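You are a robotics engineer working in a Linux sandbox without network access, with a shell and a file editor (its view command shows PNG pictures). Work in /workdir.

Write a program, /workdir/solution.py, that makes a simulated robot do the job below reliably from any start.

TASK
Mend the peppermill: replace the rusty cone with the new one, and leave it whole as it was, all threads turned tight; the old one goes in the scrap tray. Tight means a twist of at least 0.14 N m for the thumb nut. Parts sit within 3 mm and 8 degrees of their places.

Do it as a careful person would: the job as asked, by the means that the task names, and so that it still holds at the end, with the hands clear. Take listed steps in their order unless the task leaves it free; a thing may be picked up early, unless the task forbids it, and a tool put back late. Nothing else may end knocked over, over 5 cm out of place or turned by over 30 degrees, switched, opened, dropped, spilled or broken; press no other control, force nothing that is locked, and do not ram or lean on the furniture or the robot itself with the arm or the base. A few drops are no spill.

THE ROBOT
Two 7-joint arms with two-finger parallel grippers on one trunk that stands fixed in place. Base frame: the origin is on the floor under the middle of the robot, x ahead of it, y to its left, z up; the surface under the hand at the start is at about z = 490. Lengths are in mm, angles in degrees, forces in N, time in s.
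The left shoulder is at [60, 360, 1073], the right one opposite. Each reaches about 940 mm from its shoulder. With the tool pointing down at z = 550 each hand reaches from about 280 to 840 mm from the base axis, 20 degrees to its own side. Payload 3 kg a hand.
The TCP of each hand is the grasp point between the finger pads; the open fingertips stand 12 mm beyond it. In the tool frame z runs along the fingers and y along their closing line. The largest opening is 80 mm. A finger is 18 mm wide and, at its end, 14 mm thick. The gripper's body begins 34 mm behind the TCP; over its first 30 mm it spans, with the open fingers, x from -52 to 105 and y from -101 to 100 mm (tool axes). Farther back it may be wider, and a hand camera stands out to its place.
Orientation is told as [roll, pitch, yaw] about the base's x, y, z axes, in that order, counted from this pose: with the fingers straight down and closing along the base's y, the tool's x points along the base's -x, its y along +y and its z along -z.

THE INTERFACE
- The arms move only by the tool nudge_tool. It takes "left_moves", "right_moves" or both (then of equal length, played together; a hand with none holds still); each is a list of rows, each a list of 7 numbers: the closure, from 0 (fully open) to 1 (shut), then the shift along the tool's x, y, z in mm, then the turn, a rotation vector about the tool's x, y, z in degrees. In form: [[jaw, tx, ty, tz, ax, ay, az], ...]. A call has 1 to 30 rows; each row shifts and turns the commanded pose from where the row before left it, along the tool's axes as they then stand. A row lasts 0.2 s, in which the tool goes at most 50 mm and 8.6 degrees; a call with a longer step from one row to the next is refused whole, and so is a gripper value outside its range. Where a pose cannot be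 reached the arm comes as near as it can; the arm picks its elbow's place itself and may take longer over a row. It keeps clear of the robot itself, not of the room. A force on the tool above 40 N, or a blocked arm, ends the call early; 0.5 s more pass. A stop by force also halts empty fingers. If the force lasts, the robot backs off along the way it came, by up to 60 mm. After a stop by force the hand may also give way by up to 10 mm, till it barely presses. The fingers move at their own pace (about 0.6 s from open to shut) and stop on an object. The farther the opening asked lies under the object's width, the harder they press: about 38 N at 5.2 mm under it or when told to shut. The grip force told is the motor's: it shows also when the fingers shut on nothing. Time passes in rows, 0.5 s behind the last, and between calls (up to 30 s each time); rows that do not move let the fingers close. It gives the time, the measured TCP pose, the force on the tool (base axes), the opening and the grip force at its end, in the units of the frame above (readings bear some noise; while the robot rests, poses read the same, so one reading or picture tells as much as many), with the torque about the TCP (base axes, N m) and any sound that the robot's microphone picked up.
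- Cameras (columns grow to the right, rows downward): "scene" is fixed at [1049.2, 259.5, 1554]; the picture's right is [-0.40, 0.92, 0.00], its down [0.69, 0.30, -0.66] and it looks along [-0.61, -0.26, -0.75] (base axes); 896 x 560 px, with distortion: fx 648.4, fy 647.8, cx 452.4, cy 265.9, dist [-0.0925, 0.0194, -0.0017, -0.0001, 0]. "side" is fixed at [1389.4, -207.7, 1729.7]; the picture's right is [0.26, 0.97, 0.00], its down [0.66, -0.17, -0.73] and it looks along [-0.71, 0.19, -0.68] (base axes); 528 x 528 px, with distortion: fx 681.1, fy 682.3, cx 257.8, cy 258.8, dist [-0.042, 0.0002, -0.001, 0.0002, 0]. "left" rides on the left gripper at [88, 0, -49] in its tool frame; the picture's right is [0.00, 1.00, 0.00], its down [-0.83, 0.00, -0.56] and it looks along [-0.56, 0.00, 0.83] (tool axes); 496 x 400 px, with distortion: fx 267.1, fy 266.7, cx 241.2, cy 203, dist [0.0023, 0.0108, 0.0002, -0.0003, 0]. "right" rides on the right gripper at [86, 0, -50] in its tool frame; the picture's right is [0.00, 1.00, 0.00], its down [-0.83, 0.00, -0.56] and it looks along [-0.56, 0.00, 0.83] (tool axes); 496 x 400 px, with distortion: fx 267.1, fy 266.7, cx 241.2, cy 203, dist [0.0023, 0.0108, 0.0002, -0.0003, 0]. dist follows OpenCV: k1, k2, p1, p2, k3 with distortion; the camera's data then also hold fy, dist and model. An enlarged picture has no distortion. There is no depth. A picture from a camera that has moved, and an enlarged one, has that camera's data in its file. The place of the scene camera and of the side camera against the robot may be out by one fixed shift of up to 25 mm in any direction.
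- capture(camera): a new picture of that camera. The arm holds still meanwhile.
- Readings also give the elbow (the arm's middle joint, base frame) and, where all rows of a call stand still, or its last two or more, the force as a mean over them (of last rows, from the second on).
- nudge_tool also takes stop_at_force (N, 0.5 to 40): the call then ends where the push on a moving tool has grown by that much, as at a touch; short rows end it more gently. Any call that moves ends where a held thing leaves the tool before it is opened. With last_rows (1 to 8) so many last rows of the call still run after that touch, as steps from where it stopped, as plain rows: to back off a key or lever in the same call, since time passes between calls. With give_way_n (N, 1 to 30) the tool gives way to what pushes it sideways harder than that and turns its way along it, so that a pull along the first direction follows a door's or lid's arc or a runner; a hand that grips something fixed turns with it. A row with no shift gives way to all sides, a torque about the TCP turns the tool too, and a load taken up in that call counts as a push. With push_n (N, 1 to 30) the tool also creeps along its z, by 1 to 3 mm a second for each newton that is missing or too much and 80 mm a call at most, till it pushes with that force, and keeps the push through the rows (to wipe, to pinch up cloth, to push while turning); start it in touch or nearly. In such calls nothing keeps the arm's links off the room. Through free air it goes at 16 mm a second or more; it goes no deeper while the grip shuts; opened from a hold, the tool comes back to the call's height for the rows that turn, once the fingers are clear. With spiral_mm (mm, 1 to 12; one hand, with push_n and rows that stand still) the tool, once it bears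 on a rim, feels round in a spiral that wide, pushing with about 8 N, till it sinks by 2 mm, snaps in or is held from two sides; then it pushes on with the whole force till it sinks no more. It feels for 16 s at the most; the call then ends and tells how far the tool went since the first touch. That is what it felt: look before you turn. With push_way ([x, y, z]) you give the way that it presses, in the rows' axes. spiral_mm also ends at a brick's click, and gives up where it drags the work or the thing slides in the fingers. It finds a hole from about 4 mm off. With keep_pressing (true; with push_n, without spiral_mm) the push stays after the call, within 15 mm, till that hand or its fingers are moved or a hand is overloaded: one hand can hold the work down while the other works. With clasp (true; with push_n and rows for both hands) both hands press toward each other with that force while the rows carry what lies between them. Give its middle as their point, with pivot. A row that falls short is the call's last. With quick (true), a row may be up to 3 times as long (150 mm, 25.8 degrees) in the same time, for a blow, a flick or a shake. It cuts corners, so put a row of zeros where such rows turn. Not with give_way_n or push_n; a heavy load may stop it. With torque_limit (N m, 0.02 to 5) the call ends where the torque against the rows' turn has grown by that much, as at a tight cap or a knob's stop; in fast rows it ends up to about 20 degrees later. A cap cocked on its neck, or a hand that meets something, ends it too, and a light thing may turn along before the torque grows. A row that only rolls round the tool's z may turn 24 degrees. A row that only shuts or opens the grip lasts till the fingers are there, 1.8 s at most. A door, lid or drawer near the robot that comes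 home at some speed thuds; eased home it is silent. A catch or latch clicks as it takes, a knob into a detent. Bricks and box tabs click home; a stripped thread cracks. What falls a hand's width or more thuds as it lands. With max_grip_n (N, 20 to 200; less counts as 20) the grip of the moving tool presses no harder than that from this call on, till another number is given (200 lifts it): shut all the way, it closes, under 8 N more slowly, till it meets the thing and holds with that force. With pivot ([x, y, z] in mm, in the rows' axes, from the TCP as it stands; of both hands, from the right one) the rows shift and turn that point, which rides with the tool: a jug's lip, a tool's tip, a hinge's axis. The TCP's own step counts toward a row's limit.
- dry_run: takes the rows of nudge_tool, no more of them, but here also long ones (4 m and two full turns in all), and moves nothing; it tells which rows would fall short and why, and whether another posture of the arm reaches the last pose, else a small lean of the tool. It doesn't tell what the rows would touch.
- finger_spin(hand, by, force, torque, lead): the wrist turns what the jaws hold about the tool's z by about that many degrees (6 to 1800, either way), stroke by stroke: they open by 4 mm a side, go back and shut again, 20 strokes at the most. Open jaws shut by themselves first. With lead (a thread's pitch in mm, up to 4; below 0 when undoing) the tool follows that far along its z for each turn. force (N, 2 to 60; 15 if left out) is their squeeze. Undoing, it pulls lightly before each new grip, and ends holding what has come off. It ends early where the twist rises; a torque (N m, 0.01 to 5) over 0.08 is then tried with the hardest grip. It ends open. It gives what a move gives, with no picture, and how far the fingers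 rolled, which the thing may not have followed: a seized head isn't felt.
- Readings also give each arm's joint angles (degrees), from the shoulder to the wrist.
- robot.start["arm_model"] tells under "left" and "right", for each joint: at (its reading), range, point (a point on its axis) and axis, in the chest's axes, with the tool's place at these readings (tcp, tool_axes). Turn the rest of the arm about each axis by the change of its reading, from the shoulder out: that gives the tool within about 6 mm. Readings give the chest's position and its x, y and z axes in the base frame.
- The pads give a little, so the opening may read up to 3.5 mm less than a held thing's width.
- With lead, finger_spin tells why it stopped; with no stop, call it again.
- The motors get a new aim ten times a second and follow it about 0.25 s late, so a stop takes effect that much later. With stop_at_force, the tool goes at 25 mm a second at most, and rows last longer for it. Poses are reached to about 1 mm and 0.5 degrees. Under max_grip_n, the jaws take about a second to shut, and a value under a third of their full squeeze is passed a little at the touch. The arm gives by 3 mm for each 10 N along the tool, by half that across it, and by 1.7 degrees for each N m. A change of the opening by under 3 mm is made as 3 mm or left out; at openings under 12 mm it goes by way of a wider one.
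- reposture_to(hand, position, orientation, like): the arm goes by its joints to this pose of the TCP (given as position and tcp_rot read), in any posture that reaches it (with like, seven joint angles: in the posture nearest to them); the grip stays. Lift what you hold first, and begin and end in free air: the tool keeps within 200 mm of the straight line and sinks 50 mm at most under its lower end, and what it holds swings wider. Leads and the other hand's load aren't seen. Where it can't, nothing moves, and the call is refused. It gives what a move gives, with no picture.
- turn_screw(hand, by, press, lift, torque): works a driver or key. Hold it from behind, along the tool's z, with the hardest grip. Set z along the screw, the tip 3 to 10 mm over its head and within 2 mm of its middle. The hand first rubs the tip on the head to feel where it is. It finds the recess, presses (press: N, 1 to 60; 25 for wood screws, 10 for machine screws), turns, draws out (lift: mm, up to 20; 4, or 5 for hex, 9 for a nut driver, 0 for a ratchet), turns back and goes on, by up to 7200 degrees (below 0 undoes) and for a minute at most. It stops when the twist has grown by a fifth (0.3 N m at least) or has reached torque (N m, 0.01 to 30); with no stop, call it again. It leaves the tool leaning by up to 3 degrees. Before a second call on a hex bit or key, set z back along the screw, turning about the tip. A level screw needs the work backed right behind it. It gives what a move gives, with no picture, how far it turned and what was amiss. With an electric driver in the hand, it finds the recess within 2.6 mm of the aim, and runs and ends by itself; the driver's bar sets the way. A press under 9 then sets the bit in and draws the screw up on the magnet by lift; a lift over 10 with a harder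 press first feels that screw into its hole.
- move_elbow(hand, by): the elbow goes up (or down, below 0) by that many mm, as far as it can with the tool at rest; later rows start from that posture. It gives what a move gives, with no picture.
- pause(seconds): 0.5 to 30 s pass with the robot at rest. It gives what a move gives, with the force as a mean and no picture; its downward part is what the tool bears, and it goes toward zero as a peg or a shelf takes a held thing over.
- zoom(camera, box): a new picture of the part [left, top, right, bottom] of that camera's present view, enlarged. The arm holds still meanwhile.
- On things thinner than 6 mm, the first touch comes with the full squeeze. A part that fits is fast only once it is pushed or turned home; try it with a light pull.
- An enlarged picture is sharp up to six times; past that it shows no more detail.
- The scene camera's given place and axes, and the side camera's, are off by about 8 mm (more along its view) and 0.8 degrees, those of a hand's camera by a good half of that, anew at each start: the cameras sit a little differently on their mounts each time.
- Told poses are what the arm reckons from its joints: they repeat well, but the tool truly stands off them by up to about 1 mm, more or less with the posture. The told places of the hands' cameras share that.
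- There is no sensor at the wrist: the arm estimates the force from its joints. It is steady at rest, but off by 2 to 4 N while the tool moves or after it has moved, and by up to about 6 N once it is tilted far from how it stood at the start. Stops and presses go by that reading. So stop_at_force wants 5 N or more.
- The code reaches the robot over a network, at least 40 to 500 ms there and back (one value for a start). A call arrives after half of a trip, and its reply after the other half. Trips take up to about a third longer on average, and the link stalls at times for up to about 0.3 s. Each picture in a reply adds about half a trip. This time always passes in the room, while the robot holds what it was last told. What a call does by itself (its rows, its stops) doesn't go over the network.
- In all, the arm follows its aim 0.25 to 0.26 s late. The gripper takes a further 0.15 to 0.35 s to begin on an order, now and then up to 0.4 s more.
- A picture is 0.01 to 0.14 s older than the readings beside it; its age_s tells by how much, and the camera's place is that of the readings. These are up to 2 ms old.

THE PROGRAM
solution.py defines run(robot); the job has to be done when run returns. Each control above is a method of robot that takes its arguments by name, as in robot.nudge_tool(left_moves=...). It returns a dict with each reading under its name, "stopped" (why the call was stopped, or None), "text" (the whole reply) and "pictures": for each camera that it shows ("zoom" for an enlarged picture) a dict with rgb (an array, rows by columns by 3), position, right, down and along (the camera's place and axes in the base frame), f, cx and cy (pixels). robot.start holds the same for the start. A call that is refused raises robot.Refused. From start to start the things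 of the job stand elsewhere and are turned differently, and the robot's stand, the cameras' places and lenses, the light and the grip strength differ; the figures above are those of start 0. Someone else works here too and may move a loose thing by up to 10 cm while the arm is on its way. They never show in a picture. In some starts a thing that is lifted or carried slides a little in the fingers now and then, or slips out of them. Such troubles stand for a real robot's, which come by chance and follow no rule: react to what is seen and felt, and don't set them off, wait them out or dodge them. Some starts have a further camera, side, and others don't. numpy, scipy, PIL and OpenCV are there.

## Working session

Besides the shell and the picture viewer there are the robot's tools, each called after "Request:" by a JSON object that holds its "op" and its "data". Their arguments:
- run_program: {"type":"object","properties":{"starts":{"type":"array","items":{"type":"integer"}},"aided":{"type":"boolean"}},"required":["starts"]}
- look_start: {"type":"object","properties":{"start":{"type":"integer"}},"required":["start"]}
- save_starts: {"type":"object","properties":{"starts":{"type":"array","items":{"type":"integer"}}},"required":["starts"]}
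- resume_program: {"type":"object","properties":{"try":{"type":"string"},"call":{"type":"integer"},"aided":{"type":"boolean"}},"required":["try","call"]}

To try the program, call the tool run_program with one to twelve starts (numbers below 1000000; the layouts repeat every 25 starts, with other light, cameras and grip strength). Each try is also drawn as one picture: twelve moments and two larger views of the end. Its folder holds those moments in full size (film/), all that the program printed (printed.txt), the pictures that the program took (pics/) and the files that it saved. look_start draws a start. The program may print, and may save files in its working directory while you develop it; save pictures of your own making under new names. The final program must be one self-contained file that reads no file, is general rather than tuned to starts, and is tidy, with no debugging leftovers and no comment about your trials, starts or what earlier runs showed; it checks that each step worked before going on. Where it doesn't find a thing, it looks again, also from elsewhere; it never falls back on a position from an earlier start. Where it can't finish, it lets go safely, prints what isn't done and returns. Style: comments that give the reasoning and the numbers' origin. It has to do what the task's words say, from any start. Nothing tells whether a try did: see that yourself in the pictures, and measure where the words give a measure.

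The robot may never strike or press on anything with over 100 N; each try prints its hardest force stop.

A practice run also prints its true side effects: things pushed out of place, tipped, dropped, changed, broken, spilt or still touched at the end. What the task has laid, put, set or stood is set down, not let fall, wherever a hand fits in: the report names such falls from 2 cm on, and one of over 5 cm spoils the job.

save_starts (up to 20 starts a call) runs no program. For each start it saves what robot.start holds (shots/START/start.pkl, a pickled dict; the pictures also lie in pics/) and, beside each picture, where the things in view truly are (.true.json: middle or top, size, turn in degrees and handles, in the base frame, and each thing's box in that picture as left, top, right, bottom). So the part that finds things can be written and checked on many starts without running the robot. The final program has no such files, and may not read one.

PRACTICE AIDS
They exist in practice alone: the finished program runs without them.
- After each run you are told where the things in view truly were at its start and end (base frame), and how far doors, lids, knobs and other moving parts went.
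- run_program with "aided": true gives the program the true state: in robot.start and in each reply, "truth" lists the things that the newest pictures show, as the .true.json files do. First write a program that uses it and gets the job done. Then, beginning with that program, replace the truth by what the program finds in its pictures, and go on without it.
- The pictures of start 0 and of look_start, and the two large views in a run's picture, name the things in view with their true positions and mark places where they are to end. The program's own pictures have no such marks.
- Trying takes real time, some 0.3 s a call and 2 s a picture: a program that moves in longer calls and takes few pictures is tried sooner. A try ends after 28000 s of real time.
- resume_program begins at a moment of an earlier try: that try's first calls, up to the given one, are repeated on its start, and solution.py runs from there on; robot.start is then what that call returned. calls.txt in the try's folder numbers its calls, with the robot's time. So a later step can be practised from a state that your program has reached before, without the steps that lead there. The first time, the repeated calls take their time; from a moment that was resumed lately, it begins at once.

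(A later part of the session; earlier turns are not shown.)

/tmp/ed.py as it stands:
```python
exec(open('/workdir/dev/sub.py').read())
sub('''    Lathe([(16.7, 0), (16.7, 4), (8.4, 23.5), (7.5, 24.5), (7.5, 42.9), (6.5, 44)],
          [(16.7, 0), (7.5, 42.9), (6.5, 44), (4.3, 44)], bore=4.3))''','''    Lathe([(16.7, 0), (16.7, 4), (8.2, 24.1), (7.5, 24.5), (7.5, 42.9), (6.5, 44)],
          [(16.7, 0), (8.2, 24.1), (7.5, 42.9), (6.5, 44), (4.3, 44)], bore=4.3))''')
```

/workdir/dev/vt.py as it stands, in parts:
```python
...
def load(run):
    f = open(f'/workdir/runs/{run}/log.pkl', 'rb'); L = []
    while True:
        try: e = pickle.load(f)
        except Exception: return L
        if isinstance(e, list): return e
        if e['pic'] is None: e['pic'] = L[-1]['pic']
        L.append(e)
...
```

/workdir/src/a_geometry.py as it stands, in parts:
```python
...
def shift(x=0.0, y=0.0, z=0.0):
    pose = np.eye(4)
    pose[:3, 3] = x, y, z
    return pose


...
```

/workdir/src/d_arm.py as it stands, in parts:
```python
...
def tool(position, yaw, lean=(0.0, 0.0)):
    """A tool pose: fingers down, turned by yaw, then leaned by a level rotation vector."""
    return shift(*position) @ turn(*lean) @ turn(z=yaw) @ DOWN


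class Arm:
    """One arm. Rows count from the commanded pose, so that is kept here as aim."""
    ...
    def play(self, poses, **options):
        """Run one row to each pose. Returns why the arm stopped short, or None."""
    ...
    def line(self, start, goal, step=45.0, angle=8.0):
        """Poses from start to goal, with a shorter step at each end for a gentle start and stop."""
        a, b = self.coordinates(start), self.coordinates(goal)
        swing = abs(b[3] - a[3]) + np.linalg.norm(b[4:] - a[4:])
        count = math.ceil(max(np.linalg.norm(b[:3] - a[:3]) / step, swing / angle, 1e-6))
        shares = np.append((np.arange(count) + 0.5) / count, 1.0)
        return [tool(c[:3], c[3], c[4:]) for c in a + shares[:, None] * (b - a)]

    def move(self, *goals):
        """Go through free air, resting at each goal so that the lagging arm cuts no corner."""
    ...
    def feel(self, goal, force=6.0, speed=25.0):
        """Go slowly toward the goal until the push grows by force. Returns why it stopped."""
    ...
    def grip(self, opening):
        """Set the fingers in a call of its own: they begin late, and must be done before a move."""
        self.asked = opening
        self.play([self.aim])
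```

```bash
cd /workdir && cat src/c_vision.py; cat dev/p4.py; cat /tmp/gp.py; cat /tmp/t19.py; cat dev/build.sh
```

```text
# --------------------------------------------------------------------------------------- vision

class View:
    """A picture with its camera. error leads from the camera's told pose to its true one."""

    def __init__(self, picture, error=np.eye(4)):
        self.told = shift(*picture['position'])
        self.told[:3, :3] = np.array([picture[k] for k in ('right', 'down', 'along')]).T
        self.pose = self.told @ error
        self.focal = np.array([picture['f'], picture.get('fy', picture['f'])])
        self.centre = np.array([picture['cx'], picture['cy']])
        self.rgb = np.ascontiguousarray(picture['rgb'])
        if picture.get('dist') is not None:
            matrix = np.vstack([np.c_[np.diag(self.focal), self.centre], [0, 0, 1]])
            self.rgb = cv2.undistort(self.rgb, matrix, np.array(picture['dist'], float))
        self.limit = np.array(self.rgb.shape[1::-1]) - 1
        smooth = cv2.GaussianBlur(self.rgb.astype(np.float32), (0, 0), 1.0)
        self.gy, self.gx = np.gradient(smooth, axis=(0, 1))
        # Most pixels show no edge, so the median slope is that of the grain.
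        self.grain = max(1.5, 2.5 * float(np.median(np.sqrt((self.gx**2 + self.gy**2).sum(2)))))
        self.fields = {}
        self.screens = []   # (shape, pose) of known things that may hide others

    def pixels(self, local):
        """The pixels of points that are given in the camera's frame."""
        return self.centre + self.focal * local[..., :2] / np.maximum(local[..., 2:], 1.0)

    def at_height(self, pixels, height):
        rays = np.c_[(pixels - self.centre) / self.focal, np.ones(len(pixels))]
        rays = rays @ self.pose[:3, :3].T
        return self.pose[:3, 3] + rays * (height - self.pose[2, 3]) / rays[:, 2:]

    def scale(self, point):
        """Pixels per mm at a point."""
        return self.focal[0] / max(apply(inv(self.pose), point)[2], 1.0)

    def shows(self, pixels):
        return ((pixels > 2) & (pixels < self.limit - 2)).all(axis=-1)

    def colours(self, points):
        u, v = np.moveaxis(self.pixels(apply(inv(self.pose), points)), -1, 0)
        return np.stack([map_coordinates(self.rgb[..., c].astype(np.float32), [v, u], order=1)
                         for c in range(3)], -1)

    def field(self, blur):
        """Edge directions as complex numbers of twice the angle, whatever the contrast."""
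        if blur not in self.fields:
            xx, yy, xy = ((a * b).sum(2) for a, b in
                          ((self.gx, self.gx), (self.gy, self.gy), (self.gx, self.gy)))
            level = cv2.dilate(xx + yy, np.ones((5, 5))) + self.grain**2
            parts = [cv2.GaussianBlur(v / level, (0, 0), blur) for v in (xx - yy, 2 * xy)]
            self.fields[blur] = np.pad(parts[0] + 1j * parts[1], 1).astype(np.complex64)
        return self.fields[blur]

    def field_at(self, blur, local):
        """The same at points in the camera's frame; it is zero outside the picture."""
        spots = np.clip(self.pixels(local.astype(np.float32)) + 1.5, 0, self.limit + 2).astype(int)
        return self.field(blur)[spots[..., 1], spots[..., 0]]

    def project(self, local, points, directions):
        """The pixels of a shape's edge points, and the edges' normals in the picture."""
        pixels = self.pixels(apply(local, points))
        along = self.pixels(apply(local, points + 1e-3 * directions)) - pixels
        along /= np.linalg.norm(along, axis=1, keepdims=True) + 1e-12
        return pixels, along[:, ::-1] * [1, -1]

    def outline(self, shape, local, coarse=1.0):
        """The edges of a shape posed in the camera's frame: points, pixels, pixel normals."""
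        points, directions = shape.edges(inv(local)[:3, 3], coarse)
        for screen, pose in self.screens:
            camera = inv(pose) @ self.pose
            seen = ~screen.hides(apply(camera @ local, points), camera[:3, 3])
            points, directions = points[seen], directions[seen]
        return points, *self.project(local, points, directions)

    def in_sight(self, shape, pose):
        """The share of a shape's edges that is in the picture and not behind other things."""
        local = inv(self.pose) @ pose
        return (self.shows(self.outline(shape, local)[1]).sum()
                / max(len(shape.edges(inv(local)[:3, 3])[0]), 1))

    def edges_near(self, pixels, normals, reach):
        """The offset of the likeliest edge along each normal, and its weight from 0 to 1."""
        t = np.arange(-math.ceil(reach) - 1.0, math.ceil(reach) + 1.5, 0.5)
        spots = (pixels[:, None] + t[:, None] * normals[:, None]).astype(np.float32)
        gx, gy = (cv2.remap(g, spots, None, cv2.INTER_LINEAR) for g in (self.gx, self.gy))
        across = ((gx * normals[:, :1, None] + gy * normals[:, 1:, None]) ** 2).sum(2)
        total = (gx**2 + gy**2).sum(2)
        before, here, after = across[:, :-2], across[:, 1:-1], across[:, 2:]
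        # An edge counts if it runs within 25 degrees of the model's.
        peak = (here >= before) & (here > after) & (here > 0.82 * total[:, 1:-1])
        weight = peak * here / (here + self.grain**2)
        best = (np.arange(len(pixels)), (weight * np.exp(-(t[1:-1] / reach) ** 2)).argmax(1))
        a, b, c = before[best], here[best], after[best]
        offset = t[1:-1][best[1]] + 0.25 * (a - c) / np.minimum(a - 2 * b + c, -1e-6)
        return np.clip(offset, t[0], t[-1]), weight[best] * self.shows(pixels)


COARSE, FINE = (3.0, 2.0), (1.5, 1.0, 0.6, 0.4)


def fit(sights, place, spread, reaches=FINE):
    """Find the parameters that lay the shapes' edges on those of the pictures.

    sights lists (view, shape); place(parameters) gives each shape's pose in its camera's frame;
    spread is how far each parameter is expected to lie from zero. Each round looks for edges
    within its reach, in mm. Returns the parameters and the share of the edges that was found.
    """
    spread = np.array(spread, float)
    x = np.zeros(len(spread))
    for reach in reaches:
        matches = []
        for (view, shape), local in zip(sights, place(x)):
            scale = view.focal[0] / max(apply(local, shape.middle)[2], 1.0)
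            points, pixels, normals = view.outline(shape, local)
            if len(points) < 20:
                return x, 0.0
            offset, weight = view.edges_near(pixels, normals, max(reach * scale, 4 * reach))
            # The models are good to about 0.15 mm, the edges in a picture to half a pixel.
            matches.append((view, points, pixels + offset[:, None] * normals, normals, weight,
                            max(0.15 * scale, 0.5)))

        def misfit(x):
            return np.concatenate([
                ((view.pixels(apply(local, points)) - target) * normals).sum(1) / noise
                for (view, points, target, normals, _, noise), local in zip(matches, place(x))])

        found = np.concatenate([m[4] for m in matches])
        # Neighbouring points share their errors: a picture counts as 25 independent ones.
        worth = np.concatenate([m[4] * 25 / len(m[4]) for m in matches])
        error = misfit(x)
        slopes = np.array([(misfit(x + d) - error) / 0.01 for d in 0.01 * np.eye(len(x))]).T
        step = np.zeros(len(x))
        for _ in range(6):
            weight = worth / (1 + ((error + slopes @ step) / (3 * reach)) ** 2)
            step = -np.linalg.solve(slopes.T @ (weight[:, None] * slopes) + np.diag(spread**-2),
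                                    slopes.T @ (weight * error) + x * spread**-2)
        x = x + step
    return x, float(np.mean(found * (abs(misfit(x)) < 2)))


def refine(view, shape, pose, spread, axes=np.eye(3)):
    """Fit one pose. spread holds for shifts along and turns about the axes (base by default)."""
    def moved(x):
        return (shift(*(pose[:3, 3] + axes @ x[:3])) @ turn(*(axes @ x[3:]))
                @ shift(*-pose[:3, 3]) @ pose)
    camera = inv(view.pose)
    x, share = fit([(view, shape)], lambda x: [camera @ moved(x)], spread)
    return share, moved(x)


def template(normals):
    """The factors that turn a field's values into 1 where its edges have these normals."""
    return ((normals[:, 0] - 1j * normals[:, 1]) ** 2).astype(np.complex64)


def scan(view, shape, poses, half, ways=np.eye(3)[:2]):
    """Slide the shape from each pose by up to half along two ways; the best places come first."""
    camera, hits = inv(view.pose), []
    for pose in poses:
        points, pixels, normals = view.outline(shape, camera @ pose, coarse=2.0)
        if view.shows(pixels).sum() < 10:
            continue
        # The wider the scan, the more the edges are blurred: some 50 x 50 slides always cover it.
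        scale = view.scale(apply(pose, shape.middle))
        blur = max(1.0, round(max(0.6 * min(shape.step, 1.5), half / 30) * scale * 2) / 2)
        ticks = np.linspace(-half, half, 1 + 2 * math.ceil(half * scale / blur / 1.2))
        slides = np.stack(np.meshgrid(ticks, ticks), -1).reshape(-1, 2) @ ways
        local = apply(camera @ pose, points) + (slides @ camera[:3, :3].T)[:, None]
        score = (view.field_at(blur, local) @ template(normals)).real / len(points)
        hits.append((float(score.max()) * math.sqrt(blur), shift(*slides[score.argmax()]) @ pose))
    return [pose for _, pose in sorted(hits, key=lambda hit: -hit[0])]


def locate(view, shape, poses, half, spread, axes=np.eye(3), tries=3):
    """The best fit (share of edges found, pose) near the poses, sliding in the axes' x-y plane."""
    hits = scan(view, shape, poses, half, axes.T[:2])[:tries]
    return max((refine(view, shape, pose, spread, axes) for pose in hits),
               key=lambda hit: hit[0], default=(0.0, poses[0]))


def sweep(view, thing, point, half):
    """The twelve likeliest poses of a thing that lies any way within half mm of a point.

    The picture's edges are sorted into twelve directions and mapped onto the level plane through
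    the point. There a slide of the thing is a plain shift, so all slides are scored at once.
    """
    shape, camera = thing.shape, inv(view.pose)
    cell = shape.size / 24
    slides, width = math.ceil(half / cell), cell * view.scale(point)
    ticks = np.arange(-slides - 48, slides + 49) * cell
    plane = point + np.stack(np.meshgrid(ticks, ticks, [0], indexing='ij'), -1)[:, :, 0]
    spots = view.pixels(apply(camera, plane)).astype(np.float32) + 1
    # Each edge is widened by about a cell, since the attitudes are only samples.
    disc = cv2.getStructuringElement(cv2.MORPH_ELLIPSE, (1 + 2 * round(0.7 * width),) * 2)
    layers = []
    for way in np.exp(-2j * np.pi * np.arange(12) / 12).astype(np.complex64):
        layer = cv2.dilate(np.maximum((view.field(1.0) * way).real, 0) ** 2, disc)
        layer = cv2.GaussianBlur(layer, (0, 0), width / 2)
        layers.append(cv2.remap(layer, spots, None, cv2.INTER_LINEAR))
    windows = sliding_window_view(np.array(layers), (1 + 2 * slides,) * 2, axis=(1, 2))

    hits = []
    for attitude in thing.attitudes:
        pose = shift(*point) @ attitude @ shift(*-shape.middle)
        edges = shape.edges(apply(inv(pose), view.pose[:3, 3]), 1.5 * cell / shape.step)
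        pixels, normals = view.project(camera @ pose, *edges)
        cells = np.clip((view.at_height(pixels, point[2]) - point)[:, :2] / cell + 48.5, 0, 96)
        ways = np.round(np.arctan2(normals[:, 1], normals[:, 0]) * 12 / np.pi) % 12
        keys = np.c_[ways, cells].astype(int)
        # Edges that fall together count once. Chance alone gives about 0.1 for each.
        keys = keys[np.unique(keys // 2, axis=0, return_index=True)[1]]
        score = (windows[tuple(keys.T)].mean(axis=0) - 0.1) * math.sqrt(len(keys))
        best = np.array(np.unravel_index(score.argmax(), score.shape))
        hits.append((score.max(), shift(*(best - slides) * cell) @ pose))

    marks = shape.middle + shape.size * np.array([[0, 0, 0], [0, 0, 1], [not shape.round, 0, 0]])
    found = []
    for _, pose in sorted(hits, key=lambda hit: -hit[0]):
        if len(found) < 12 and all(np.linalg.norm(apply(pose - other, marks), axis=1).max()
                                   > 0.4 * shape.size for other in found):
            found.append(pose)
    return found


def triangulate(first, second, thing, pose):
    """Fit a pose that the first view suggests to both. Returns the share found and the pose."""
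    shape, camera, other = thing.shape, inv(first.pose), inv(second.pose)
    turns = [0.2, 0.2, 10] if thing is tray else [10, 10, 10]   # the tray always stands level
    # The sweep is good to two of its cells.
    swung = [pose @ turn(z=swing) for swing in ([0] if shape.round else [0, -2, 2])]
    pose = next(iter(scan(first, shape, swung, shape.size / 12)), pose)
    x, _ = fit([(first, shape)], lambda x: [camera @ varied(pose, x)], [8, 8, 8, *turns],
               COARSE + FINE[:-1])
    pose = varied(pose, x)
    # One view leaves the distance open.
    ray = apply(pose, shape.middle) - first.pose[:3, 3]
    ways = np.outer([1, 0], ray / np.linalg.norm(ray))
    pose = next(iter(scan(second, shape, [pose], 25, ways)), pose)
    # The last three parameters allow for the arm's own error between the two views.
    x, share = fit([(first, shape), (second, shape)],
                   lambda x: [camera @ shift(*x[6:]) @ varied(pose, x),
                              other @ shift(*-x[6:]) @ varied(pose, x)],
                   [4, 4, 4, *turns, 0.3, 0.3, 0.3], COARSE + FINE)
    return share, varied(pose, x)


def blue_bowls(view):
    """Where the mill's blue hopper may be, as rough middles of its rim; the largest comes first."""
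    red, green, blue = np.moveaxis(cv2.blur(view.rgb, (3, 3)) + 6.0, -1, 0)
    mask = ((blue > 1.3 * green) & (blue > 1.6 * red)).astype(np.uint8)
    mask = cv2.morphologyEx(mask, cv2.MORPH_OPEN, np.ones((3, 3)))
    count, labels, stats, middles = cv2.connectedComponentsWithStats(mask)
    found, used = [], np.zeros(count, bool)
    for label in sorted(range(1, count), key=lambda k: -stats[k, cv2.CC_STAT_AREA])[:5]:
        if used[label] or stats[label, cv2.CC_STAT_AREA] < 60:
            continue
        # Bridge and crank cut the bowl into several patches.
        near = np.linalg.norm(middles - middles[label], axis=1) < stats[label, 2:4].max()
        used |= near
        rows, columns = np.nonzero(near[labels] & (labels > 0))
        rays = np.c_[(np.c_[columns, rows] - view.centre) / view.focal, np.ones(len(rows))]
        rays /= np.linalg.norm(rays, axis=1, keepdims=True)
        # Seen head-on from any side, the bowl is as wide as its rim, which gives its distance.
        facing = Rotation.align_vectors([[0, 0, 1]], [rays.mean(axis=0)])[0]
        rays = facing.apply(rays)
        middle, radius = cv2.minEnclosingCircle((rays[:, :2] / rays[:, 2:]).astype(np.float32))
        local = facing.inv().apply([*middle, 1.0]) * HOPPER_RADIUS / radius
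        found.append(apply(view.pose, local))
    # The job is set out on a table in front of the robot.
    return [rim for rim in found if 250 < rim[0] < 1150 and abs(rim[1]) < 750 and rim[2] > 450]


def oddities(view, size, height):
    """Where unknown things stand out from the ground, as points at a height, and how much."""
    scale = view.focal[0] / (view.pose[2, 3] - height)
    ground = cv2.medianBlur(view.rgb, min(2 * int(1.75 * size * scale) + 1, 255))
    odd = np.abs(np.log((view.rgb + 12.0) / (ground + 12.0))).max(axis=2).astype(np.float32)
    known = np.zeros(odd.shape, np.uint8)
    for shape, pose in view.screens:
        for piece in shape.pieces:
            pixels = view.pixels(apply(inv(view.pose) @ pose, piece.surface(8.0)))
            cv2.fillConvexPoly(known, cv2.convexHull(pixels.clip(-9999, 9999).astype(np.int32)), 1)
    odd[cv2.dilate(known, np.ones((7, 7))) > 0] = 0
    # The opening takes out what is as thin as a groove in the table.
    odd = cv2.morphologyEx(odd, cv2.MORPH_OPEN, np.ones((3, 3)))
    odd = cv2.GaussianBlur(odd, (0, 0), 5 * scale)
    window = np.ones((1 + 2 * int(min(size, 30) * scale),) * 2)
    # The grain of the wood differs from its surroundings by up to a fifth.
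    rows, columns = np.nonzero((odd == cv2.dilate(odd, window)) & (odd > 0.22))
    return view.at_height(np.c_[columns, rows], height), odd[rows, columns]

# ---- dev fault injection: open the fingers at a random row of a carry
import random
INJ = dict(n=0, max=4, p=0.4, rng=None, on=False)
_travel = Bench.travel
def _tr(s, goal):
    if INJ['rng'] is None: INJ['rng'] = random.Random(int(s.home[0, 3] * 100) + SEED)
    INJ['on'] = bool(s.held) and INJ['n'] < INJ['max'] and np.linalg.norm(goal[:3, 3] - s.arm.aim[:3, 3]) > 120 and INJ['rng'].random() < INJ['p'] and s.arm.side == 'left' and not s.makeshift
    try: return _travel(s, goal)
    finally: INJ['on'] = False
Bench.travel = _tr
_play = Arm.play
def _pl(s, poses, **o):
    if not INJ['on']: return _play(s, poses, **o)
    INJ['on'] = False; INJ['n'] += 1
    k = INJ['rng'].randrange(0, min(len(poses), 27) - 2); rows = []
    for i, pose in enumerate(poses[:k + 3]):
        step = inv(s.aim) @ pose; s.aim = pose
        rows.append([1.0 if i < k else 1 - (s.opening + 10) / 80, *step[:3, 3].tolist(), *Rotation.from_matrix(step[:3, :3]).as_rotvec(degrees=True).tolist()])
    say('INJECT', STATE['bench'].held.name, k, 'of', len(poses), 'at', poses[min(k + 1, len(poses) - 1)][:3, 3] - STATE['bench'].mill[:3, 3])
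    s.read(s.robot.nudge_tool(left_moves=rows)); s.read(s.robot.nudge_tool(left_moves=[[1, 0, 0, 0, 0, 0, 0]]))
    return 'injected'
Arm.play = _pl
SEED = 2
exec(open('/tmp/ds.py').read()); exec(open('/workdir/src/f_job.py').read())
START=pickle.load(open('/workdir/shots/0/start.pkl','rb'))
class FR: start=START
def state(run,idx=-1):
    e=[e for e in pairs_of(run)][idx]; b=B(e); th=THINGS[e['thing']]
    import os; f='/tmp/st_%s_%d.pkl'%(run,idx)
    if not os.path.exists(f): pickle.dump(b.see_lying(th,e['point'])[1],open(f,'wb'))
    pose=pickle.load(open(f,'rb'))
    h=Mender(FR); h.mill,h.board=b.mill,b.board; scr=b.scr; h.things=lambda but=():scr+[(BOARD,b.board)]
    h.arm.aim=e['views'][1]['tool']; h.yaws={p:0 for p in (nut,crank,wheel,bridge)}
    return h,th,pose,b
NM={id(v):k for k,v in dict(MILL=MILL,TRAY=TRAY,CONE=CONE,BRIDGE=BRIDGE,WHEEL=WHEEL,CRANK=CRANK,NUT=NUT,BOARD=BOARD).items()}
def why(h,part,pose,g):
    if not part.clears(inv(g)@pose): return 'self',0
    if not h.arm.reaches(g): return 'reach',0
    o=opening_for(part,pose,g); worst=(99,'')
    for back in (0,25,HOVER):
        p=g@shift(z=-back)
        for nm,pts in (('palm',PALM.points),('fing',np.vstack([b.surface(6.0) for b in finger_blocks(o)]))):
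            P=apply(p,pts); worst=min(worst,(P[:,2].min()-h.table(),nm+'-table'),*[(s.gap(apply(inv(at),P)).min(),nm+'-'+NM[id(s)]) for s,at in h.things()])
    return worst[1],round(worst[0],1)
exec(open('/tmp/gp.py').read())
ims=[]
for run in ('024_start5','024_start8','024_start16','024_start14'):
    h,part,pose,b=state(run); print(run,part.name,ypr(pose),ypr(h.mill),ypr(h.board))
    for v in b.V: ims.append(draw(v,[(part.shape,pose)],run))
    for point,skews in part.handles:
        res=[]
        for skew,lean in itertools.product(skews,range(-180,180,8)):
            g=pose@shift(*point)@turn(z=skew)@turn(y=lean)@DOWN
            if tilt(g@DOWN)<50:
                for rise in (0,3,6,9): res.append((*why(h,part,pose,shift(z=rise)@g),skew,lean,rise))
        from collections import Counter
        print('  ',point,dict(Counter(r[0] for r in res)),sorted([r for r in res if r[0] not in('self','reach')],key=lambda r:-r[1])[:2])
sheet(ims,4)
#!/bin/bash
cd /workdir; cat src/a_geometry.py src/b_models.py src/b2_parts.py src/c_vision.py src/d_arm.py src/e_eyes.py $(ls src/f_job.py 2>/dev/null) "$@" > solution.py; python3 -m py_compile solution.py && wc -l solution.py
```

```bash
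cd /workdir && cat dev/debug.py dev/p3.py; ls dev; ls; cat /tmp/ds.py; cat dev/rec.sh
```

```text
# =========================================================================== dev logging
import pickle, time as _time
np.set_printoptions(suppress=True, precision=2, linewidth=200)
import resource
T0 = _time.time(); PK = open('log.pkl', 'wb'); STATE = dict(t=0.0, calls=0, truth={})
NAMES = {id(MILL): 'MILL', id(TRAY): 'TRAY', id(CONE): 'CONE', id(BRIDGE): 'BRIDGE', id(WHEEL): 'WHEEL', id(CRANK): 'CRANK', id(NUT): 'NUT', id(BOARD): 'BOARD'}
def _p(p): return '[%.2f %.2f %.2f y%.1f t%.1f]' % (*p[:3, 3], bearing(p[:3, 0]), tilt(p))
OUT = open('log.txt', 'w')
def say(*a): print('%d|%.0f' % (STATE['calls'], STATE['t']), *a, file=OUT, flush=True)
class Spy:
    def __init__(s, robot): s.r = robot; s.start = robot.start; s.Refused = robot.Refused
    def __getattr__(s, k):
        f = getattr(s.r, k)
        def call(**kw):
            if _time.time() - T0 > STATE.get('limit', 2400): raise RuntimeError('watchdog')
            r = f(**kw); STATE['calls'] += 1; STATE['t'] = r.get('time_s', STATE['t']); STATE['reply'] = r
            for o in r.get('truth') or []:
                if isinstance(o, dict) and 'centre' in o: STATE['truth'][o['name']] = o
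            if k == 'nudge_tool':
                extra = [l for l in r['text'].split('\n') if not l.startswith(('left_', 'right_', 'chest', 'time_s', 'left joints', 'right joints', 'stops so far'))]; extra = [l.replace('the force on the tool changed by as much as was asked; the commanded pose now lies on the row\'s line, as far along as the tool got', 'TOUCH') for l in extra]
                rows = kw.get('left_moves') or kw.get('right_moves')
                h = 'left' if 'left_moves' in kw else 'right'
                say((' N%d' if h == 'left' else ' R%d') % len(rows), {a: b for a, b in kw.items() if not a.endswith('moves')} or '', r[h + '_position'], r[h + '_tcp_rot'], 'F', r[h + '_wrist_force'], 'Tz', r[h + '_wrist_torque'][2], 'o', r[h + '_opening'], r[h + '_gripper_force'], extra or '')
            return r
        return call
_vinit = View.__init__
def _vi(s, picture, error=np.eye(4)):
    _vinit(s, picture, error); s.picture, s.error, s.call = picture, error, STATE['calls']
View.__init__ = _vi
def record(tag, view, shape, pose, share, **kw):
    pic = None
    if STATE.get('lastview') != view.call: pic = dict(view.picture); pic['rgb'] = cv2.imencode('.png', pic['rgb'])[1]
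    STATE['lastview'] = view.call
    b = STATE.get('bench')
    pickle.dump(dict(tag=tag, call=view.call, pic=pic, error=view.error, shape=NAMES.get(id(shape), 'PADS'), pose=pose, share=share,
                    screens=[(NAMES.get(id(s), 'FINGERS'), p) for s, p in view.screens], tool=b.arm.pose.copy(), opening=b.arm.opening, truth=dict(STATE['truth']), mill=b.mill, board=b.board, **kw), PK); PK.flush()
_locate = locate
def locate(view, shape, poses, *a, **kw):
    import sys
    t = _time.time(); share, pose = _locate(view, shape, poses, *a, **kw); who = sys._getframe(1).f_code.co_name
    say('SEE', who, NAMES.get(id(shape), 'PADS'), '%.2f' % share, _p(pose), '%.1fs' % (_time.time() - t)); record(who, view, shape, pose, share)
    return share, pose
_binit = Bench.__init__
def _bi(s, robot): _binit(s, robot); STATE['bench'] = s
Bench.__init__ = _bi
_sinit = Setback.__init__
def _si(s, *a): _sinit(s, *a); say('SETBACK', *a)
Setback.__init__ = _si
_amove = Arm.move
def _am(s, *g):
    r = _amove(s, *g); d = inv(g[-1]) @ s.pose
    if np.linalg.norm(d[:3, 3]) > 0.7 or tilt(d) > 0.4: say('RESID', d[:3, 3], round(tilt(d), 2))
    return r
Arm.move = _am
def wrapped(fn):
    def run(robot):
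        import traceback
        try: fn(Spy(robot))
        except Exception: say(traceback.format_exc()); print('EXC', traceback.format_exc().strip().split('\n')[-1][-200:])
        finally: say('END rss', resource.getrusage(0).ru_maxrss // 1024, 'cpu %.0f' % _time.process_time(), 'real %.0f' % (_time.time() - T0))
    return run
_see_hold = Bench.see_hold
def _sh(s):
    h = s.hold.copy(); _see_hold(s); f = lambda h: np.r_[apply(h, [0, 0, s.held.grip]), Rotation.from_matrix((h @ DOWN)[:3, :3]).as_euler('zyx', degrees=True)]
    say('HOLD', s.held.name, f(h), '->', f(s.hold))
Bench.see_hold = _sh
_refine = refine
def refine(view, shape, pose, *a, **kw):
    import sys
    share, p = _refine(view, shape, pose, *a, **kw); who = sys._getframe(1).f_code.co_name
    if who == 'see_hold': say('SEE tight', NAMES.get(id(shape)), '%.2f' % share, _p(p)); record('tight', view, shape, p, share)
    return share, p
_insist = Handler.insist
def _in(s, step, *a):
    say('STEP', step.__name__, *[getattr(x, 'name', x) for x in a]); return _insist(s, step, *a)
Handler.insist = _in
_lower = Handler.lower
def _lo(s, *a, **k):
    r = _lower(s, *a, **k); say('CONTACT %.2f' % r); return r
Handler.lower = _lo
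_cal = Bench.calibrate
def _ca(b):
    _cal(b); say('CAL', b.error[:3, 3], Rotation.from_matrix(b.error[:3, :3]).as_rotvec(degrees=True), _p(b.mill))
Bench.calibrate = _ca

_finit = Failure.__init__
def _fi(s, *a): _finit(s, *a); say('FAILURE', *a)
Failure.__init__ = _fi
for _n in ('set_on_table', 'turn_over', 'pick_up', 'find_lost', 'search'):
    def _w(f, n=_n):
        def g(s, *a, **k):
            say('DO', n, *[getattr(x, 'name', '') for x in a[:1]]); return f(s, *a, **k)
        g.__name__ = n
        return g
    _c = Handler if _n in Handler.__dict__ else Bench
    setattr(_c, _n, _w(getattr(_c, _n)))
def _truth(part): return STATE['truth'].get(part.name) or STATE['truth'].get('mill ' + part.name) or {}
def _vs(part, pose):
    t = _truth(part)
    return 'truth %s tilt %s off %s' % (t.get('centre'), t.get('tilt'), (apply(pose, part.shape.middle) - t['centre']).round(1)) if t else 'no truth'
_close = Handler.close_on
def _cl(s, part, pose, grasp):
    say('GRASP', part.name, _p(pose), 'tool', s.arm.coordinates(grasp), 'askew %.0f' % tilt(inv(grasp) @ pose @ DOWN), _vs(part, pose)); return _close(s, part, pose, grasp)
Handler.close_on = _cl
_sweep = sweep
def sweep(view, thing, point, half):
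    r = _sweep(view, thing, point, half); record('sweep', view, thing.shape, r[0], 0.0, point=point, half=half, thing=thing.name); return r
_lying = Bench.see_lying
def _ly(s, thing, point):
    t = _time.time(); score, pose = _lying(s, thing, point)
    say('LYING', thing.name, 'at', point.round(0), 'score %.2f' % score, _p(pose), 'gap %.1f' % s.gap(apply(pose, thing.shape.points)), _vs(thing, pose), '%.0fs' % (_time.time() - t)); return score, pose
Bench.see_lying = _ly
_clues = Bench.clues
def _clu(s, thing, middle):
    look = s.look
    def spy(*a, **k):
        v = look(*a, **k); record('wide', v, thing.shape, shift(*middle), 0.0, thing=thing.name); return v
    s.look = spy
    try: return _clues(s, thing, middle)
    finally: del s.look
Bench.clues = _clu
_footing = Handler.footing
def _fo(s, part):
    r = _footing(s, part); say('FOOTING', None if r is None else round(tilt(r))); return r
Handler.footing = _fo
for _n in ('proper_grasp', 'makeshift_grasp', 'free_place'):
    def _w(f, n=_n):
        def g(s, *a):
            t = _time.time(); r = f(s, *a)
            if _time.time() - t > 3 or r is None: say('PLAN', n, 'none' if r is None else 'ok', '%.1f' % (_time.time() - t))
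            return r
        return g
    setattr(Handler, _n, _w(getattr(Handler, _n)))
run = wrapped(run)
base.py
build.sh
cal_009_start0.pkl
cal_009_start3.pkl
debug.py
e1.py
e2.py
e3.py
e4.py
e5.py
e6.py
e7.py
e8.py
fallback_019.py
g_proto.py
h1.py
h2.py
h3.py
lg.sh
meas.py
meas2.py
meas3.py
mont.py
p1.py
p2.py
p3.py
p4.py
rec.sh
sub.py
t1.py
t2.py
t3.py
t4.py
t5.py
vt.py
__pycache__
dev
pics
runs
shots
solution.py
src
start0
exec(open('/workdir/dev/vt.py').read())
THINGS={t.name:t for t in (nut,crank,wheel,bridge,old_cone,new_cone,tray)}
def pairs():
    out=[]
    for e in drops('023_*'):
        out.append(dict(run=e['run'],thing=e['part'],point=e['point'],views=e['views'],truth=e['truth'],mill=e['mill'],board=e['board']))
    for d in sorted(glob.glob('/workdir/runs/022_*')):
        run=d.split('/')[-1]; L=[e for e in load(run) if e['tag']=='sweep']
        for a,b in zip(L[::2],L[1::2]):
            out.append(dict(run=run,thing=a['thing'],point=a['point'],views=[a,b],truth=b['truth'],mill=b['mill'],board=b['board']))
    return out
def tr(e):
    return e['truth'].get(e['thing']) or e['truth'].get('mill '+e['thing'])
def traypose(t): return shift(*t['centre'][:2],t['foot_top_z'][0])@turn(z=t['yaw'])
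def pairs_of(pattern):
    out=[]
    for d in sorted(glob.glob('/workdir/runs/'+pattern)):
        run=d.split('/')[-1]; L=[e for e in load(run) if e['tag']=='sweep']
        for a,b in zip(L[::2],L[1::2]):
            out.append(dict(run=run,call=b['call'],thing=a['thing'],point=a['point'],views=[a,b],truth=b['truth'],mill=b['mill'],board=b['board']))
    return out
class B(Bench):
    def __init__(s,e):
        s.mill,s.board=e['mill'],e['board']; s.stack={}; s.loose={}; s.held=None; s.V=[mkview(v) for v in e['views']]
        if e['thing']=='scrap tray':
            for v in s.V: v.grain=max(v.grain,8)
        s.scr=[sc for sc in s.V[0].screens[1:]]
    def things(s,but=()): return s.scr+[(BOARD,s.board)]
    def two_sides(s,*a): return [0,1]
    def travel(s,i): s.i=i
    def look(s,*a,**k): return s.V[s.i]
def crop(v,im,pt,r=45,out=400):
    u=v.pixels(apply(inv(v.pose),pt)); k=out/2/(r*v.scale(pt))
    return cv2.warpAffine(im,np.array([[k,0,out/2-k*u[0]],[0,k,out/2-k*u[1]]]),(out,out),flags=cv2.INTER_CUBIC)
#!/bin/bash
for d in runs/$1; do echo "== $d"; grep -h "INJECT\|LYING\|SETBACK\|FAILURE\|PLAN\|FOOTING [^0]\|turn_over\|END\|Traceback\|GRASP.*askew [1-9]\|GRASP.* t[1-9][0-9]" $d/log.txt | sed -e 's/\([0-9][0-9]\)\.[0-9][0-9]\([] ]\)/\1\2/g; s/  */ /g; s/\.0,/,/g; s/\.0\]/]/g; s/score 0 /score 0 /' | cut -c1-${2:-200}; done
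```

```bash
cd /workdir && ls tries 2>/dev/null | tr '\n' ' ' | cut -c1-1500; echo; for d in $(ls -d */0*_start* 2>/dev/null); do if grep -q "slipped" $d/printed.txt 2>/dev/null && ! grep -q INJECT $d/printed.txt; then echo "$d: $(grep -h 'slipped' $d/printed.txt | cut -c1-90 | tr '\n' '|') => $(grep -h 'mended\|Stopped' $d/printed.txt | cut -c1-70)"; fi; done
```

```text
runs/015_start0: Trying again: the rusty cone slipped out of the fingers.| => 
runs/015_start8: Trying again: the thumb nut slipped out of the fingers.| => 
runs/016_start0: Trying again: the new cone slipped out of the fingers.| => 
runs/016_start8: Trying again: the bridge slipped out of the fingers.| => 
runs/017_start12: Trying again: the crank slipped out of the fingers.| => 
runs/017_start15: Trying again: the thumb nut slipped out of the fingers.| => 
runs/017_start23: Trying again: the setting wheel slipped out of the fingers.| => 
runs/018_start20: Trying again: the setting wheel slipped out of the fingers.| => Stopped: the hand cannot get at the setting wheel. Not done: put on th
runs/018_start21: Trying again: the bridge slipped out of the fingers.|Trying again: the rusty cone slipped out of the fingers.|Trying again: the new cone slipped out of the fingers.|Trying again: the crank slipped out of the fingers.| => The mill is mended.
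runs/018_start22: Trying again: the thumb nut slipped out of the fingers.|Trying again: the crank slipped out of the fingers.|Trying again: the rusty cone slipped out of the fingers.|Trying again: the bridge slipped out of the fingers.| => Stopped: the crank does not stay in its place. Not done: screw the thu
runs/018_start24: Trying again: the bridge slipped out of the fingers.|Trying again: the crank slipped out of the fingers.| => The mill is mended.
runs/018_start25: Trying again: the thumb nut slipped out of the fingers.|Trying again: the crank slipped out of the fingers.| => 
runs/018_start26: Trying again: the thumb nut slipped out of the fingers.|Trying again: the crank slipped out of the fingers.|Trying again: the new cone slipped out of the fingers.| => Stopped: the new cone was not found. Not done: put on the new cone, pu
runs/018_start27: Trying again: the crank slipped out of the fingers.|Trying again: the bridge slipped out of the fingers.|Trying again: the thumb nut slipped out of the fingers.| => Stopped: the hand cannot get at the thumb nut. Not done: screw the thu
runs/018_start28: Trying again: the crank slipped out of the fingers.| => 
runs/018_start29: Trying again: the thumb nut slipped out of the fingers.| => Stopped: the thumb nut was not found. Not done: take off the thumb nut
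runs/018_start30: Trying again: the setting wheel slipped out of the fingers.|Trying again: the bridge slipped out of the fingers.| => 
runs/018_start31: Trying again: the bridge slipped out of the fingers.| => 
runs/018_start32: Trying again: the thumb nut slipped out of the fingers.|Trying again: the setting wheel slipped out of the fingers.|Trying again: the rusty cone slipped out of the fingers.|Trying again: the setting wheel slipped out of the fingers.| => Stopped: the hand cannot get at the setting wheel. Not done: put on th
runs/019_start1002: Trying again: the thumb nut slipped out of the fingers.| => Stopped: the hand cannot get at the thumb nut. Not done: take off the 
runs/019_start1009: Trying again: the thumb nut slipped out of the fingers.| => The mill is mended.
runs/022_start1: Trying again: the thumb nut slipped out of the fingers.|Trying again: the setting wheel slipped out of the fingers.|Trying again: the bridge slipped out of the fingers.|Trying again: the setting wheel slipped out of the fingers.| => The mill is mended.
runs/022_start10: Trying again: the crank slipped out of the fingers.|Trying again: the rusty cone slipped out of the fingers.|Trying again: the bridge slipped out of the fingers.|Trying again: the crank slipped out of the fingers.| => The mill is mended.
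runs/022_start4: Trying again: the crank slipped out of the fingers.|Trying again: the setting wheel slipped out of the fingers.|Trying again: the setting wheel slipped out of the fingers.|Trying again: the crank slipped out of the fingers.| => The mill is mended.
runs/022_start6: Trying again: the thumb nut slipped out of the fingers.|Trying again: the thumb nut slipped out of the fingers.|Trying again: the crank slipped out of the fingers.|Trying again: the bridge slipped out of the fingers.|Trying again: the thumb nut slipped out of the fingers.| => The mill is mended.
runs/024_start14: Trying again: the thumb nut slipped out of the fingers.|Trying again: the thumb nut slipped out of the fingers.|Trying again: the bridge slipped out of the fingers.|Trying again: the bridge slipped out of the fingers.| => Stopped: the hand cannot get at the bridge. Not done: put on the bridg
runs/024_start16: Trying again: the thumb nut slipped out of the fingers.|Trying again: the crank slipped out of the fingers.|Trying again: the setting wheel slipped out of the fingers.| => Stopped: the hand cannot get at the setting wheel. Not done: take off 
runs/024_start2: Trying again: the bridge slipped out of the fingers.|Trying again: the rusty cone slipped out of the fingers.|Trying again: the new cone slipped out of the fingers.|Trying again: the new cone slipped out of the fingers.| => The mill is mended.
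runs/024_start23: Trying again: the bridge slipped out of the fingers.|Trying again: the rusty cone slipped out of the fingers.|Trying again: the new cone slipped out of the fingers.| => The mill is mended.
runs/024_start5: Trying again: the bridge slipped out of the fingers.| => Stopped: the hand cannot get at the bridge. Not done: put on the bridg
runs/024_start8: Trying again: the thumb nut slipped out of the fingers.|Trying again: the setting wheel slipped out of the fingers.|Trying again: the bridge slipped out of the fingers.| => Stopped: the hand cannot get at the bridge. Not done: put on the bridg
```

```bash
cd /workdir && python3 /tmp/ed.py; cat dev/sub.py; for r in 5 8 16 14; do echo == $r; tail -n 9 runs/024_start$r/log.txt | cut -c1-210; tail -n 2 runs/024_start$r/calls.txt | cut -c1-150; grep CAL runs/024_start$r/log.txt; done
```

```text
import glob
def _find(a):
    hits = [f for f in sorted(glob.glob('/workdir/src/*.py')) for _ in range(open(f).read().count(a))]
    if len(hits) != 1: print('!!! NOT APPLIED', len(hits), repr(a[:90])); return None
    return hits[0]
def sub(a, b):
    f = _find(a)
    if f: s = open(f).read(); open(f, 'w').write(s.replace(a, b))
def between(a, b, new):
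    f = _find(a)
    if f:
        s = open(f).read(); i = s.index(a); j = s.find(b, i + 1) if b else len(s)
        if j < 0: print('!!! NO END', repr(b)); return
        open(f, 'w').write(s[:i] + new + s[j:])
== 5
187|376 LYING bridge at [758. 288. 793.] score 0.75 [756.07 287.76 784.74 y19.6 t0.0] gap 0.0 truth [756.0, 288.0, 790.0] tilt 0 off [ 0.1 -0.2  1.2] 23s
187|376 DO pick_up bridge
187|376 PLAN proper_grasp none 0.0
187|376 PLAN makeshift_grasp none 1.9
187|376 FAILURE the hand cannot get at the bridge
187|376 STEP unload
188|394  N1  [757.1, 287.8, 1037.5] [-0.2, 0.0, -125.8] F [0.2, -0.9, 0.8] Tz 0.25 o 54.0 0.1 
189|401  N28  [570.8, 383.0, 1193.5] [-0.1, 0.0, -0.1] F [1.4, -2.3, -0.9] Tz 0.15 o 54.0 0.1 
189|401 END rss 180 cpu 48 real 309
188 394.3 s nudge_tool
189 400.6 s nudge_tool
16|37 CAL [ 2.21 -1.22  1.74] [ 0.05 -0.03  0.27] [809.31 148.95 784.79 y69.5 t0.0]
== 8
259|584 LYING bridge at [596. 178. 793.] score 0.67 [586.13 173.19 784.17 y29.3 t169.9] gap -1.7 truth [588.0, 173.0, 778.0] tilt 173 off [-0.9 -0.3 -0.2] 28s
259|584 DO pick_up bridge
259|584 PLAN proper_grasp none 0.0
259|584 PLAN makeshift_grasp none 2.4
259|584 FAILURE the hand cannot get at the bridge
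259|584 STEP unload
260|605  N1  [596.6, 177.2, 1037.4] [0.0, -0.2, -138.5] F [-0.2, 0.2, 0.6] Tz -0.04 o 54.0 0.0 
261|611  N28  [492.6, 223.0, 1133.3] [0.2, -0.1, -0.2] F [1.2, 1.5, 0.9] Tz -0.15 o 54.0 0.1 
261|611 END rss 180 cpu 105 real 461
260 604.7 s nudge_tool
261 610.9 s nudge_tool
16|37 CAL [ 2.04 -0.51 12.8 ] [-0.18 -0.32 -0.16] [770.72 12.10 784.75 y61.6 t0.0]
== 16
198|580 PLAN proper_grasp none 0.0
198|580 PLAN makeshift_grasp none 5.3
198|580 FAILURE the hand cannot get at the setting wheel
198|580 STEP unload
199|592  N1  [537.0, 72.4, 1037.2] [-0.2, 0.0, -151.0] F [0.1, 0.5, -0.1] Tz -0.01 o 54.0 0.1 
200|599  N30  [445.4, 274.4, 1207.8] [0.0, 0.0, -0.2] F [2.1, -1.6, -1.3] Tz -0.01 o 54.0 0.2 
201|600  N1  [445.5, 274.4, 1207.7] [0.0, 0.0, -0.2] F [2.0, -1.4, -1.5] Tz -0.01 o 54.0 0.2 
201|600 RESID [-0.1  0.   0.7] 0.1
201|600 END rss 200 cpu 128 real 468
200 599.2 s nudge_tool
201 600.4 s nudge_tool
16|42 CAL [-8.58 -0.94  3.63] [-0.07  0.41  0.07] [655.68 100.66 784.15 y20.8 t0.0]
== 14
253|535 LYING bridge at [712.  10. 897.] score 0.72 [673.76 -28.34 909.62 y103.6 t36.8] gap 0.0 truth [671.0, -28.0, 913.0] tilt 37 off [-1.  -1.3  1.8] 27s
253|535 DO pick_up bridge
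253|535 PLAN proper_grasp none 0.0
253|535 PLAN makeshift_grasp none 0.3
253|535 FAILURE the hand cannot get at the bridge
253|535 STEP unload
254|552  N1  [712.9, 10.8, 1038.3] [0.1, -0.1, -148.0] F [-0.7, -1.7, -0.2] Tz 0.12 o 54.1 0.1 
255|558  N29  [522.6, 177.5, 1119.6] [0.2, 0.0, -0.2] F [0.4, -1.5, 0.4] Tz 0.04 o 54.1 0.0 
255|558 END rss 211 cpu 112 real 433
254 552.0 s nudge_tool
255 558.4 s nudge_tool
16|35 CAL [-1.59  4.27  9.63] [ 0.08 -0.19 -0.35] [691.49 -25.77 785.00 y13.6 t0.0]
```

```bash
cd /workdir && cat > dev/x1.py <<'EOF'

def run(robot):
    np.set_printoptions(suppress=True, precision=1)
    arm = Arm(robot, 'left') if 'arm_model' in robot.start else None
    if arm is None:
        import pickle
        st = pickle.load(open('/workdir/shots/0/start.pkl', 'rb'))
        class R: 
            start = dict(st, **robot.nudge_tool(left_moves=[[0.5,0,0,0,0,0,0]])); nudge_tool = staticmethod(robot.nudge_tool)
        arm = Arm(R, 'left')
    def truth(tag):
        r = robot.capture(camera='scene')
        print(tag, [(o['name'], o.get('centre'), o.get('yaw'), o.get('tilt')) for o in r['truth'] if 'bridge' in o['name'] or o['name'] in ('peppermill', 'mill')])
    truth('start')
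    for op in (0.0, 40.0):
        arm.asked = op
        arm.move(tool((700, 250, 900), -20), tool((700, 250, 805), -20))
        print('touch', op, arm.feel(tool((700, 250, 785), -20), 6.0, 5.0), arm.pose[:3, 3], arm.force)
        arm.move(tool((700, 250, 900), -20))
    arm.grip(0.0)
    for lean in (30,):
        g = lambda z: tool((700, 250, z), 0, (0, lean))
        arm.move(g(900), g(810))
        print('touch lean', lean, arm.feel(g(785), 6.0, 5.0), arm.pose[:3, 3], arm.force)
        arm.move(g(900))
    # press-drag on the hub; palm parallel to the mill's wall
    p = np.array([756.0, 287.8, 797.7])
    yaw = -70
    arm.move(tool(p + [0, 0, 150], yaw), tool(p + [0, 0, 25], yaw))
    print('press', arm.feel(tool(p + [0, 0, 0], yaw), 6.0, 10.0), arm.pose[:3, 3], arm.force)
    a = shift(z=-1) @ arm.aim
    print(arm.play(arm.line(a, shift(-50, 30, 0) @ a, step=8)), arm.pose[:3, 3], arm.force)
    arm.move(shift(z=150) @ arm.aim)
    truth('dragged -50 +30')
EOF
cat src/a_geometry.py src/b_models.py src/b2_parts.py src/c_vision.py src/d_arm.py dev/x1.py > solution.py
```

```text
(no output)
```

Request:
{"op": "resume_program", "data": {"try": "024_start5", "call": 187, "aided": true}}

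```text
start 5: the program ran to its end; ended at 412 s after 16 calls; force stops 1, the hardest at 40 N; side effects: none; picture: runs/025_start5/film.png
truly, at the start (base frame, mm): peppermill middle [805.0, 150.0, 866.0], turned -110.0 degrees; new cone middle [724.0, 280.0, 806.0], turned -92.0 degrees; mill bridge middle [810.0, 149.0, 908.0], turned -110.0 degrees; setting wheel middle [810.0, 149.0, 921.0], turned -110.0 degrees; mill crank middle [796.0, 111.0, 946.0], turned -110.0 degrees; thumb nut middle [810.0, 149.0, 951.0], turned -110.0 degrees; rusty cone middle [810.0, 149.0, 894.0], turned -110.0 degrees; scrap tray top [677.0, -27.0, 788.0], turned -92.0 degrees; scrap tray middle [677.0, -27.0, 795.0], turned -92.0 degrees
truly, at the end (base frame, mm): peppermill middle [807.0, 149.0, 866.0], turned -110.0 degrees; new cone middle [811.0, 147.0, 894.0], turned -96.0 degrees; mill bridge middle [710.0, 316.0, 790.0], turned -163.0 degrees; setting wheel middle [554.0, 85.0, 775.0], turned -155.0 degrees; mill crank middle [550.0, 299.0, 789.0], turned 71.0 degrees; thumb nut middle [553.0, 180.0, 781.0], turned 146.0 degrees; rusty cone middle [678.0, -27.0, 810.0], turned -105.0 degrees; scrap tray top [677.0, -27.0, 788.0], turned -92.0 degrees; green work board middle [758.0, 128.0, 777.0], turned -92.0 degrees; scrap tray middle [677.0, -27.0, 795.0], turned -92.0 degrees; dining table middle [801.0, 630.0, 385.0], turned 180.0 degrees
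start [('peppermill', [805.0, 150.0, 866.0], -110.0, 0), ('mill bridge', [756.0, 288.0, 790.0], -160.0, 0)]
touch 0.0 stopped in row 7 (left hand): the force on the tool changed by as much as was asked; the commanded pose now lies on the row's line, as far along as the tool got [701.  249.5 803.7] [ 0.7 -2.   1. ]
touch 40.0 stopped in row 6 (left hand): the force on the tool changed by as much as was asked; the commanded pose now lies on the row's line, as far along as the tool got [700.5 249.7 803.5] [ 3.1 -0.5  0.6]
touch lean 30 stopped in row 5 (left hand): the force on the tool changed by as much as was asked; the commanded pose now lies on the row's line, as far along as the tool got [700.8 249.5 828.6] [ 1.8 -0.9  1.1]
press stopped in row 11 (left hand): the force on the tool changed by as much as was asked; the commanded pose now lies on the row's line, as far along as the tool got [757.  287.1 809.8] [ 1.  -0.8  0.6]
None [706.3 317.1 809.5] [ 1.3 -2.5  2.5]
dragged -50 +30 [('peppermill', [807.0, 149.0, 866.0], -110.0, 0), ('mill bridge', [710.0, 316.0, 790.0], -163.0, 0)]
```

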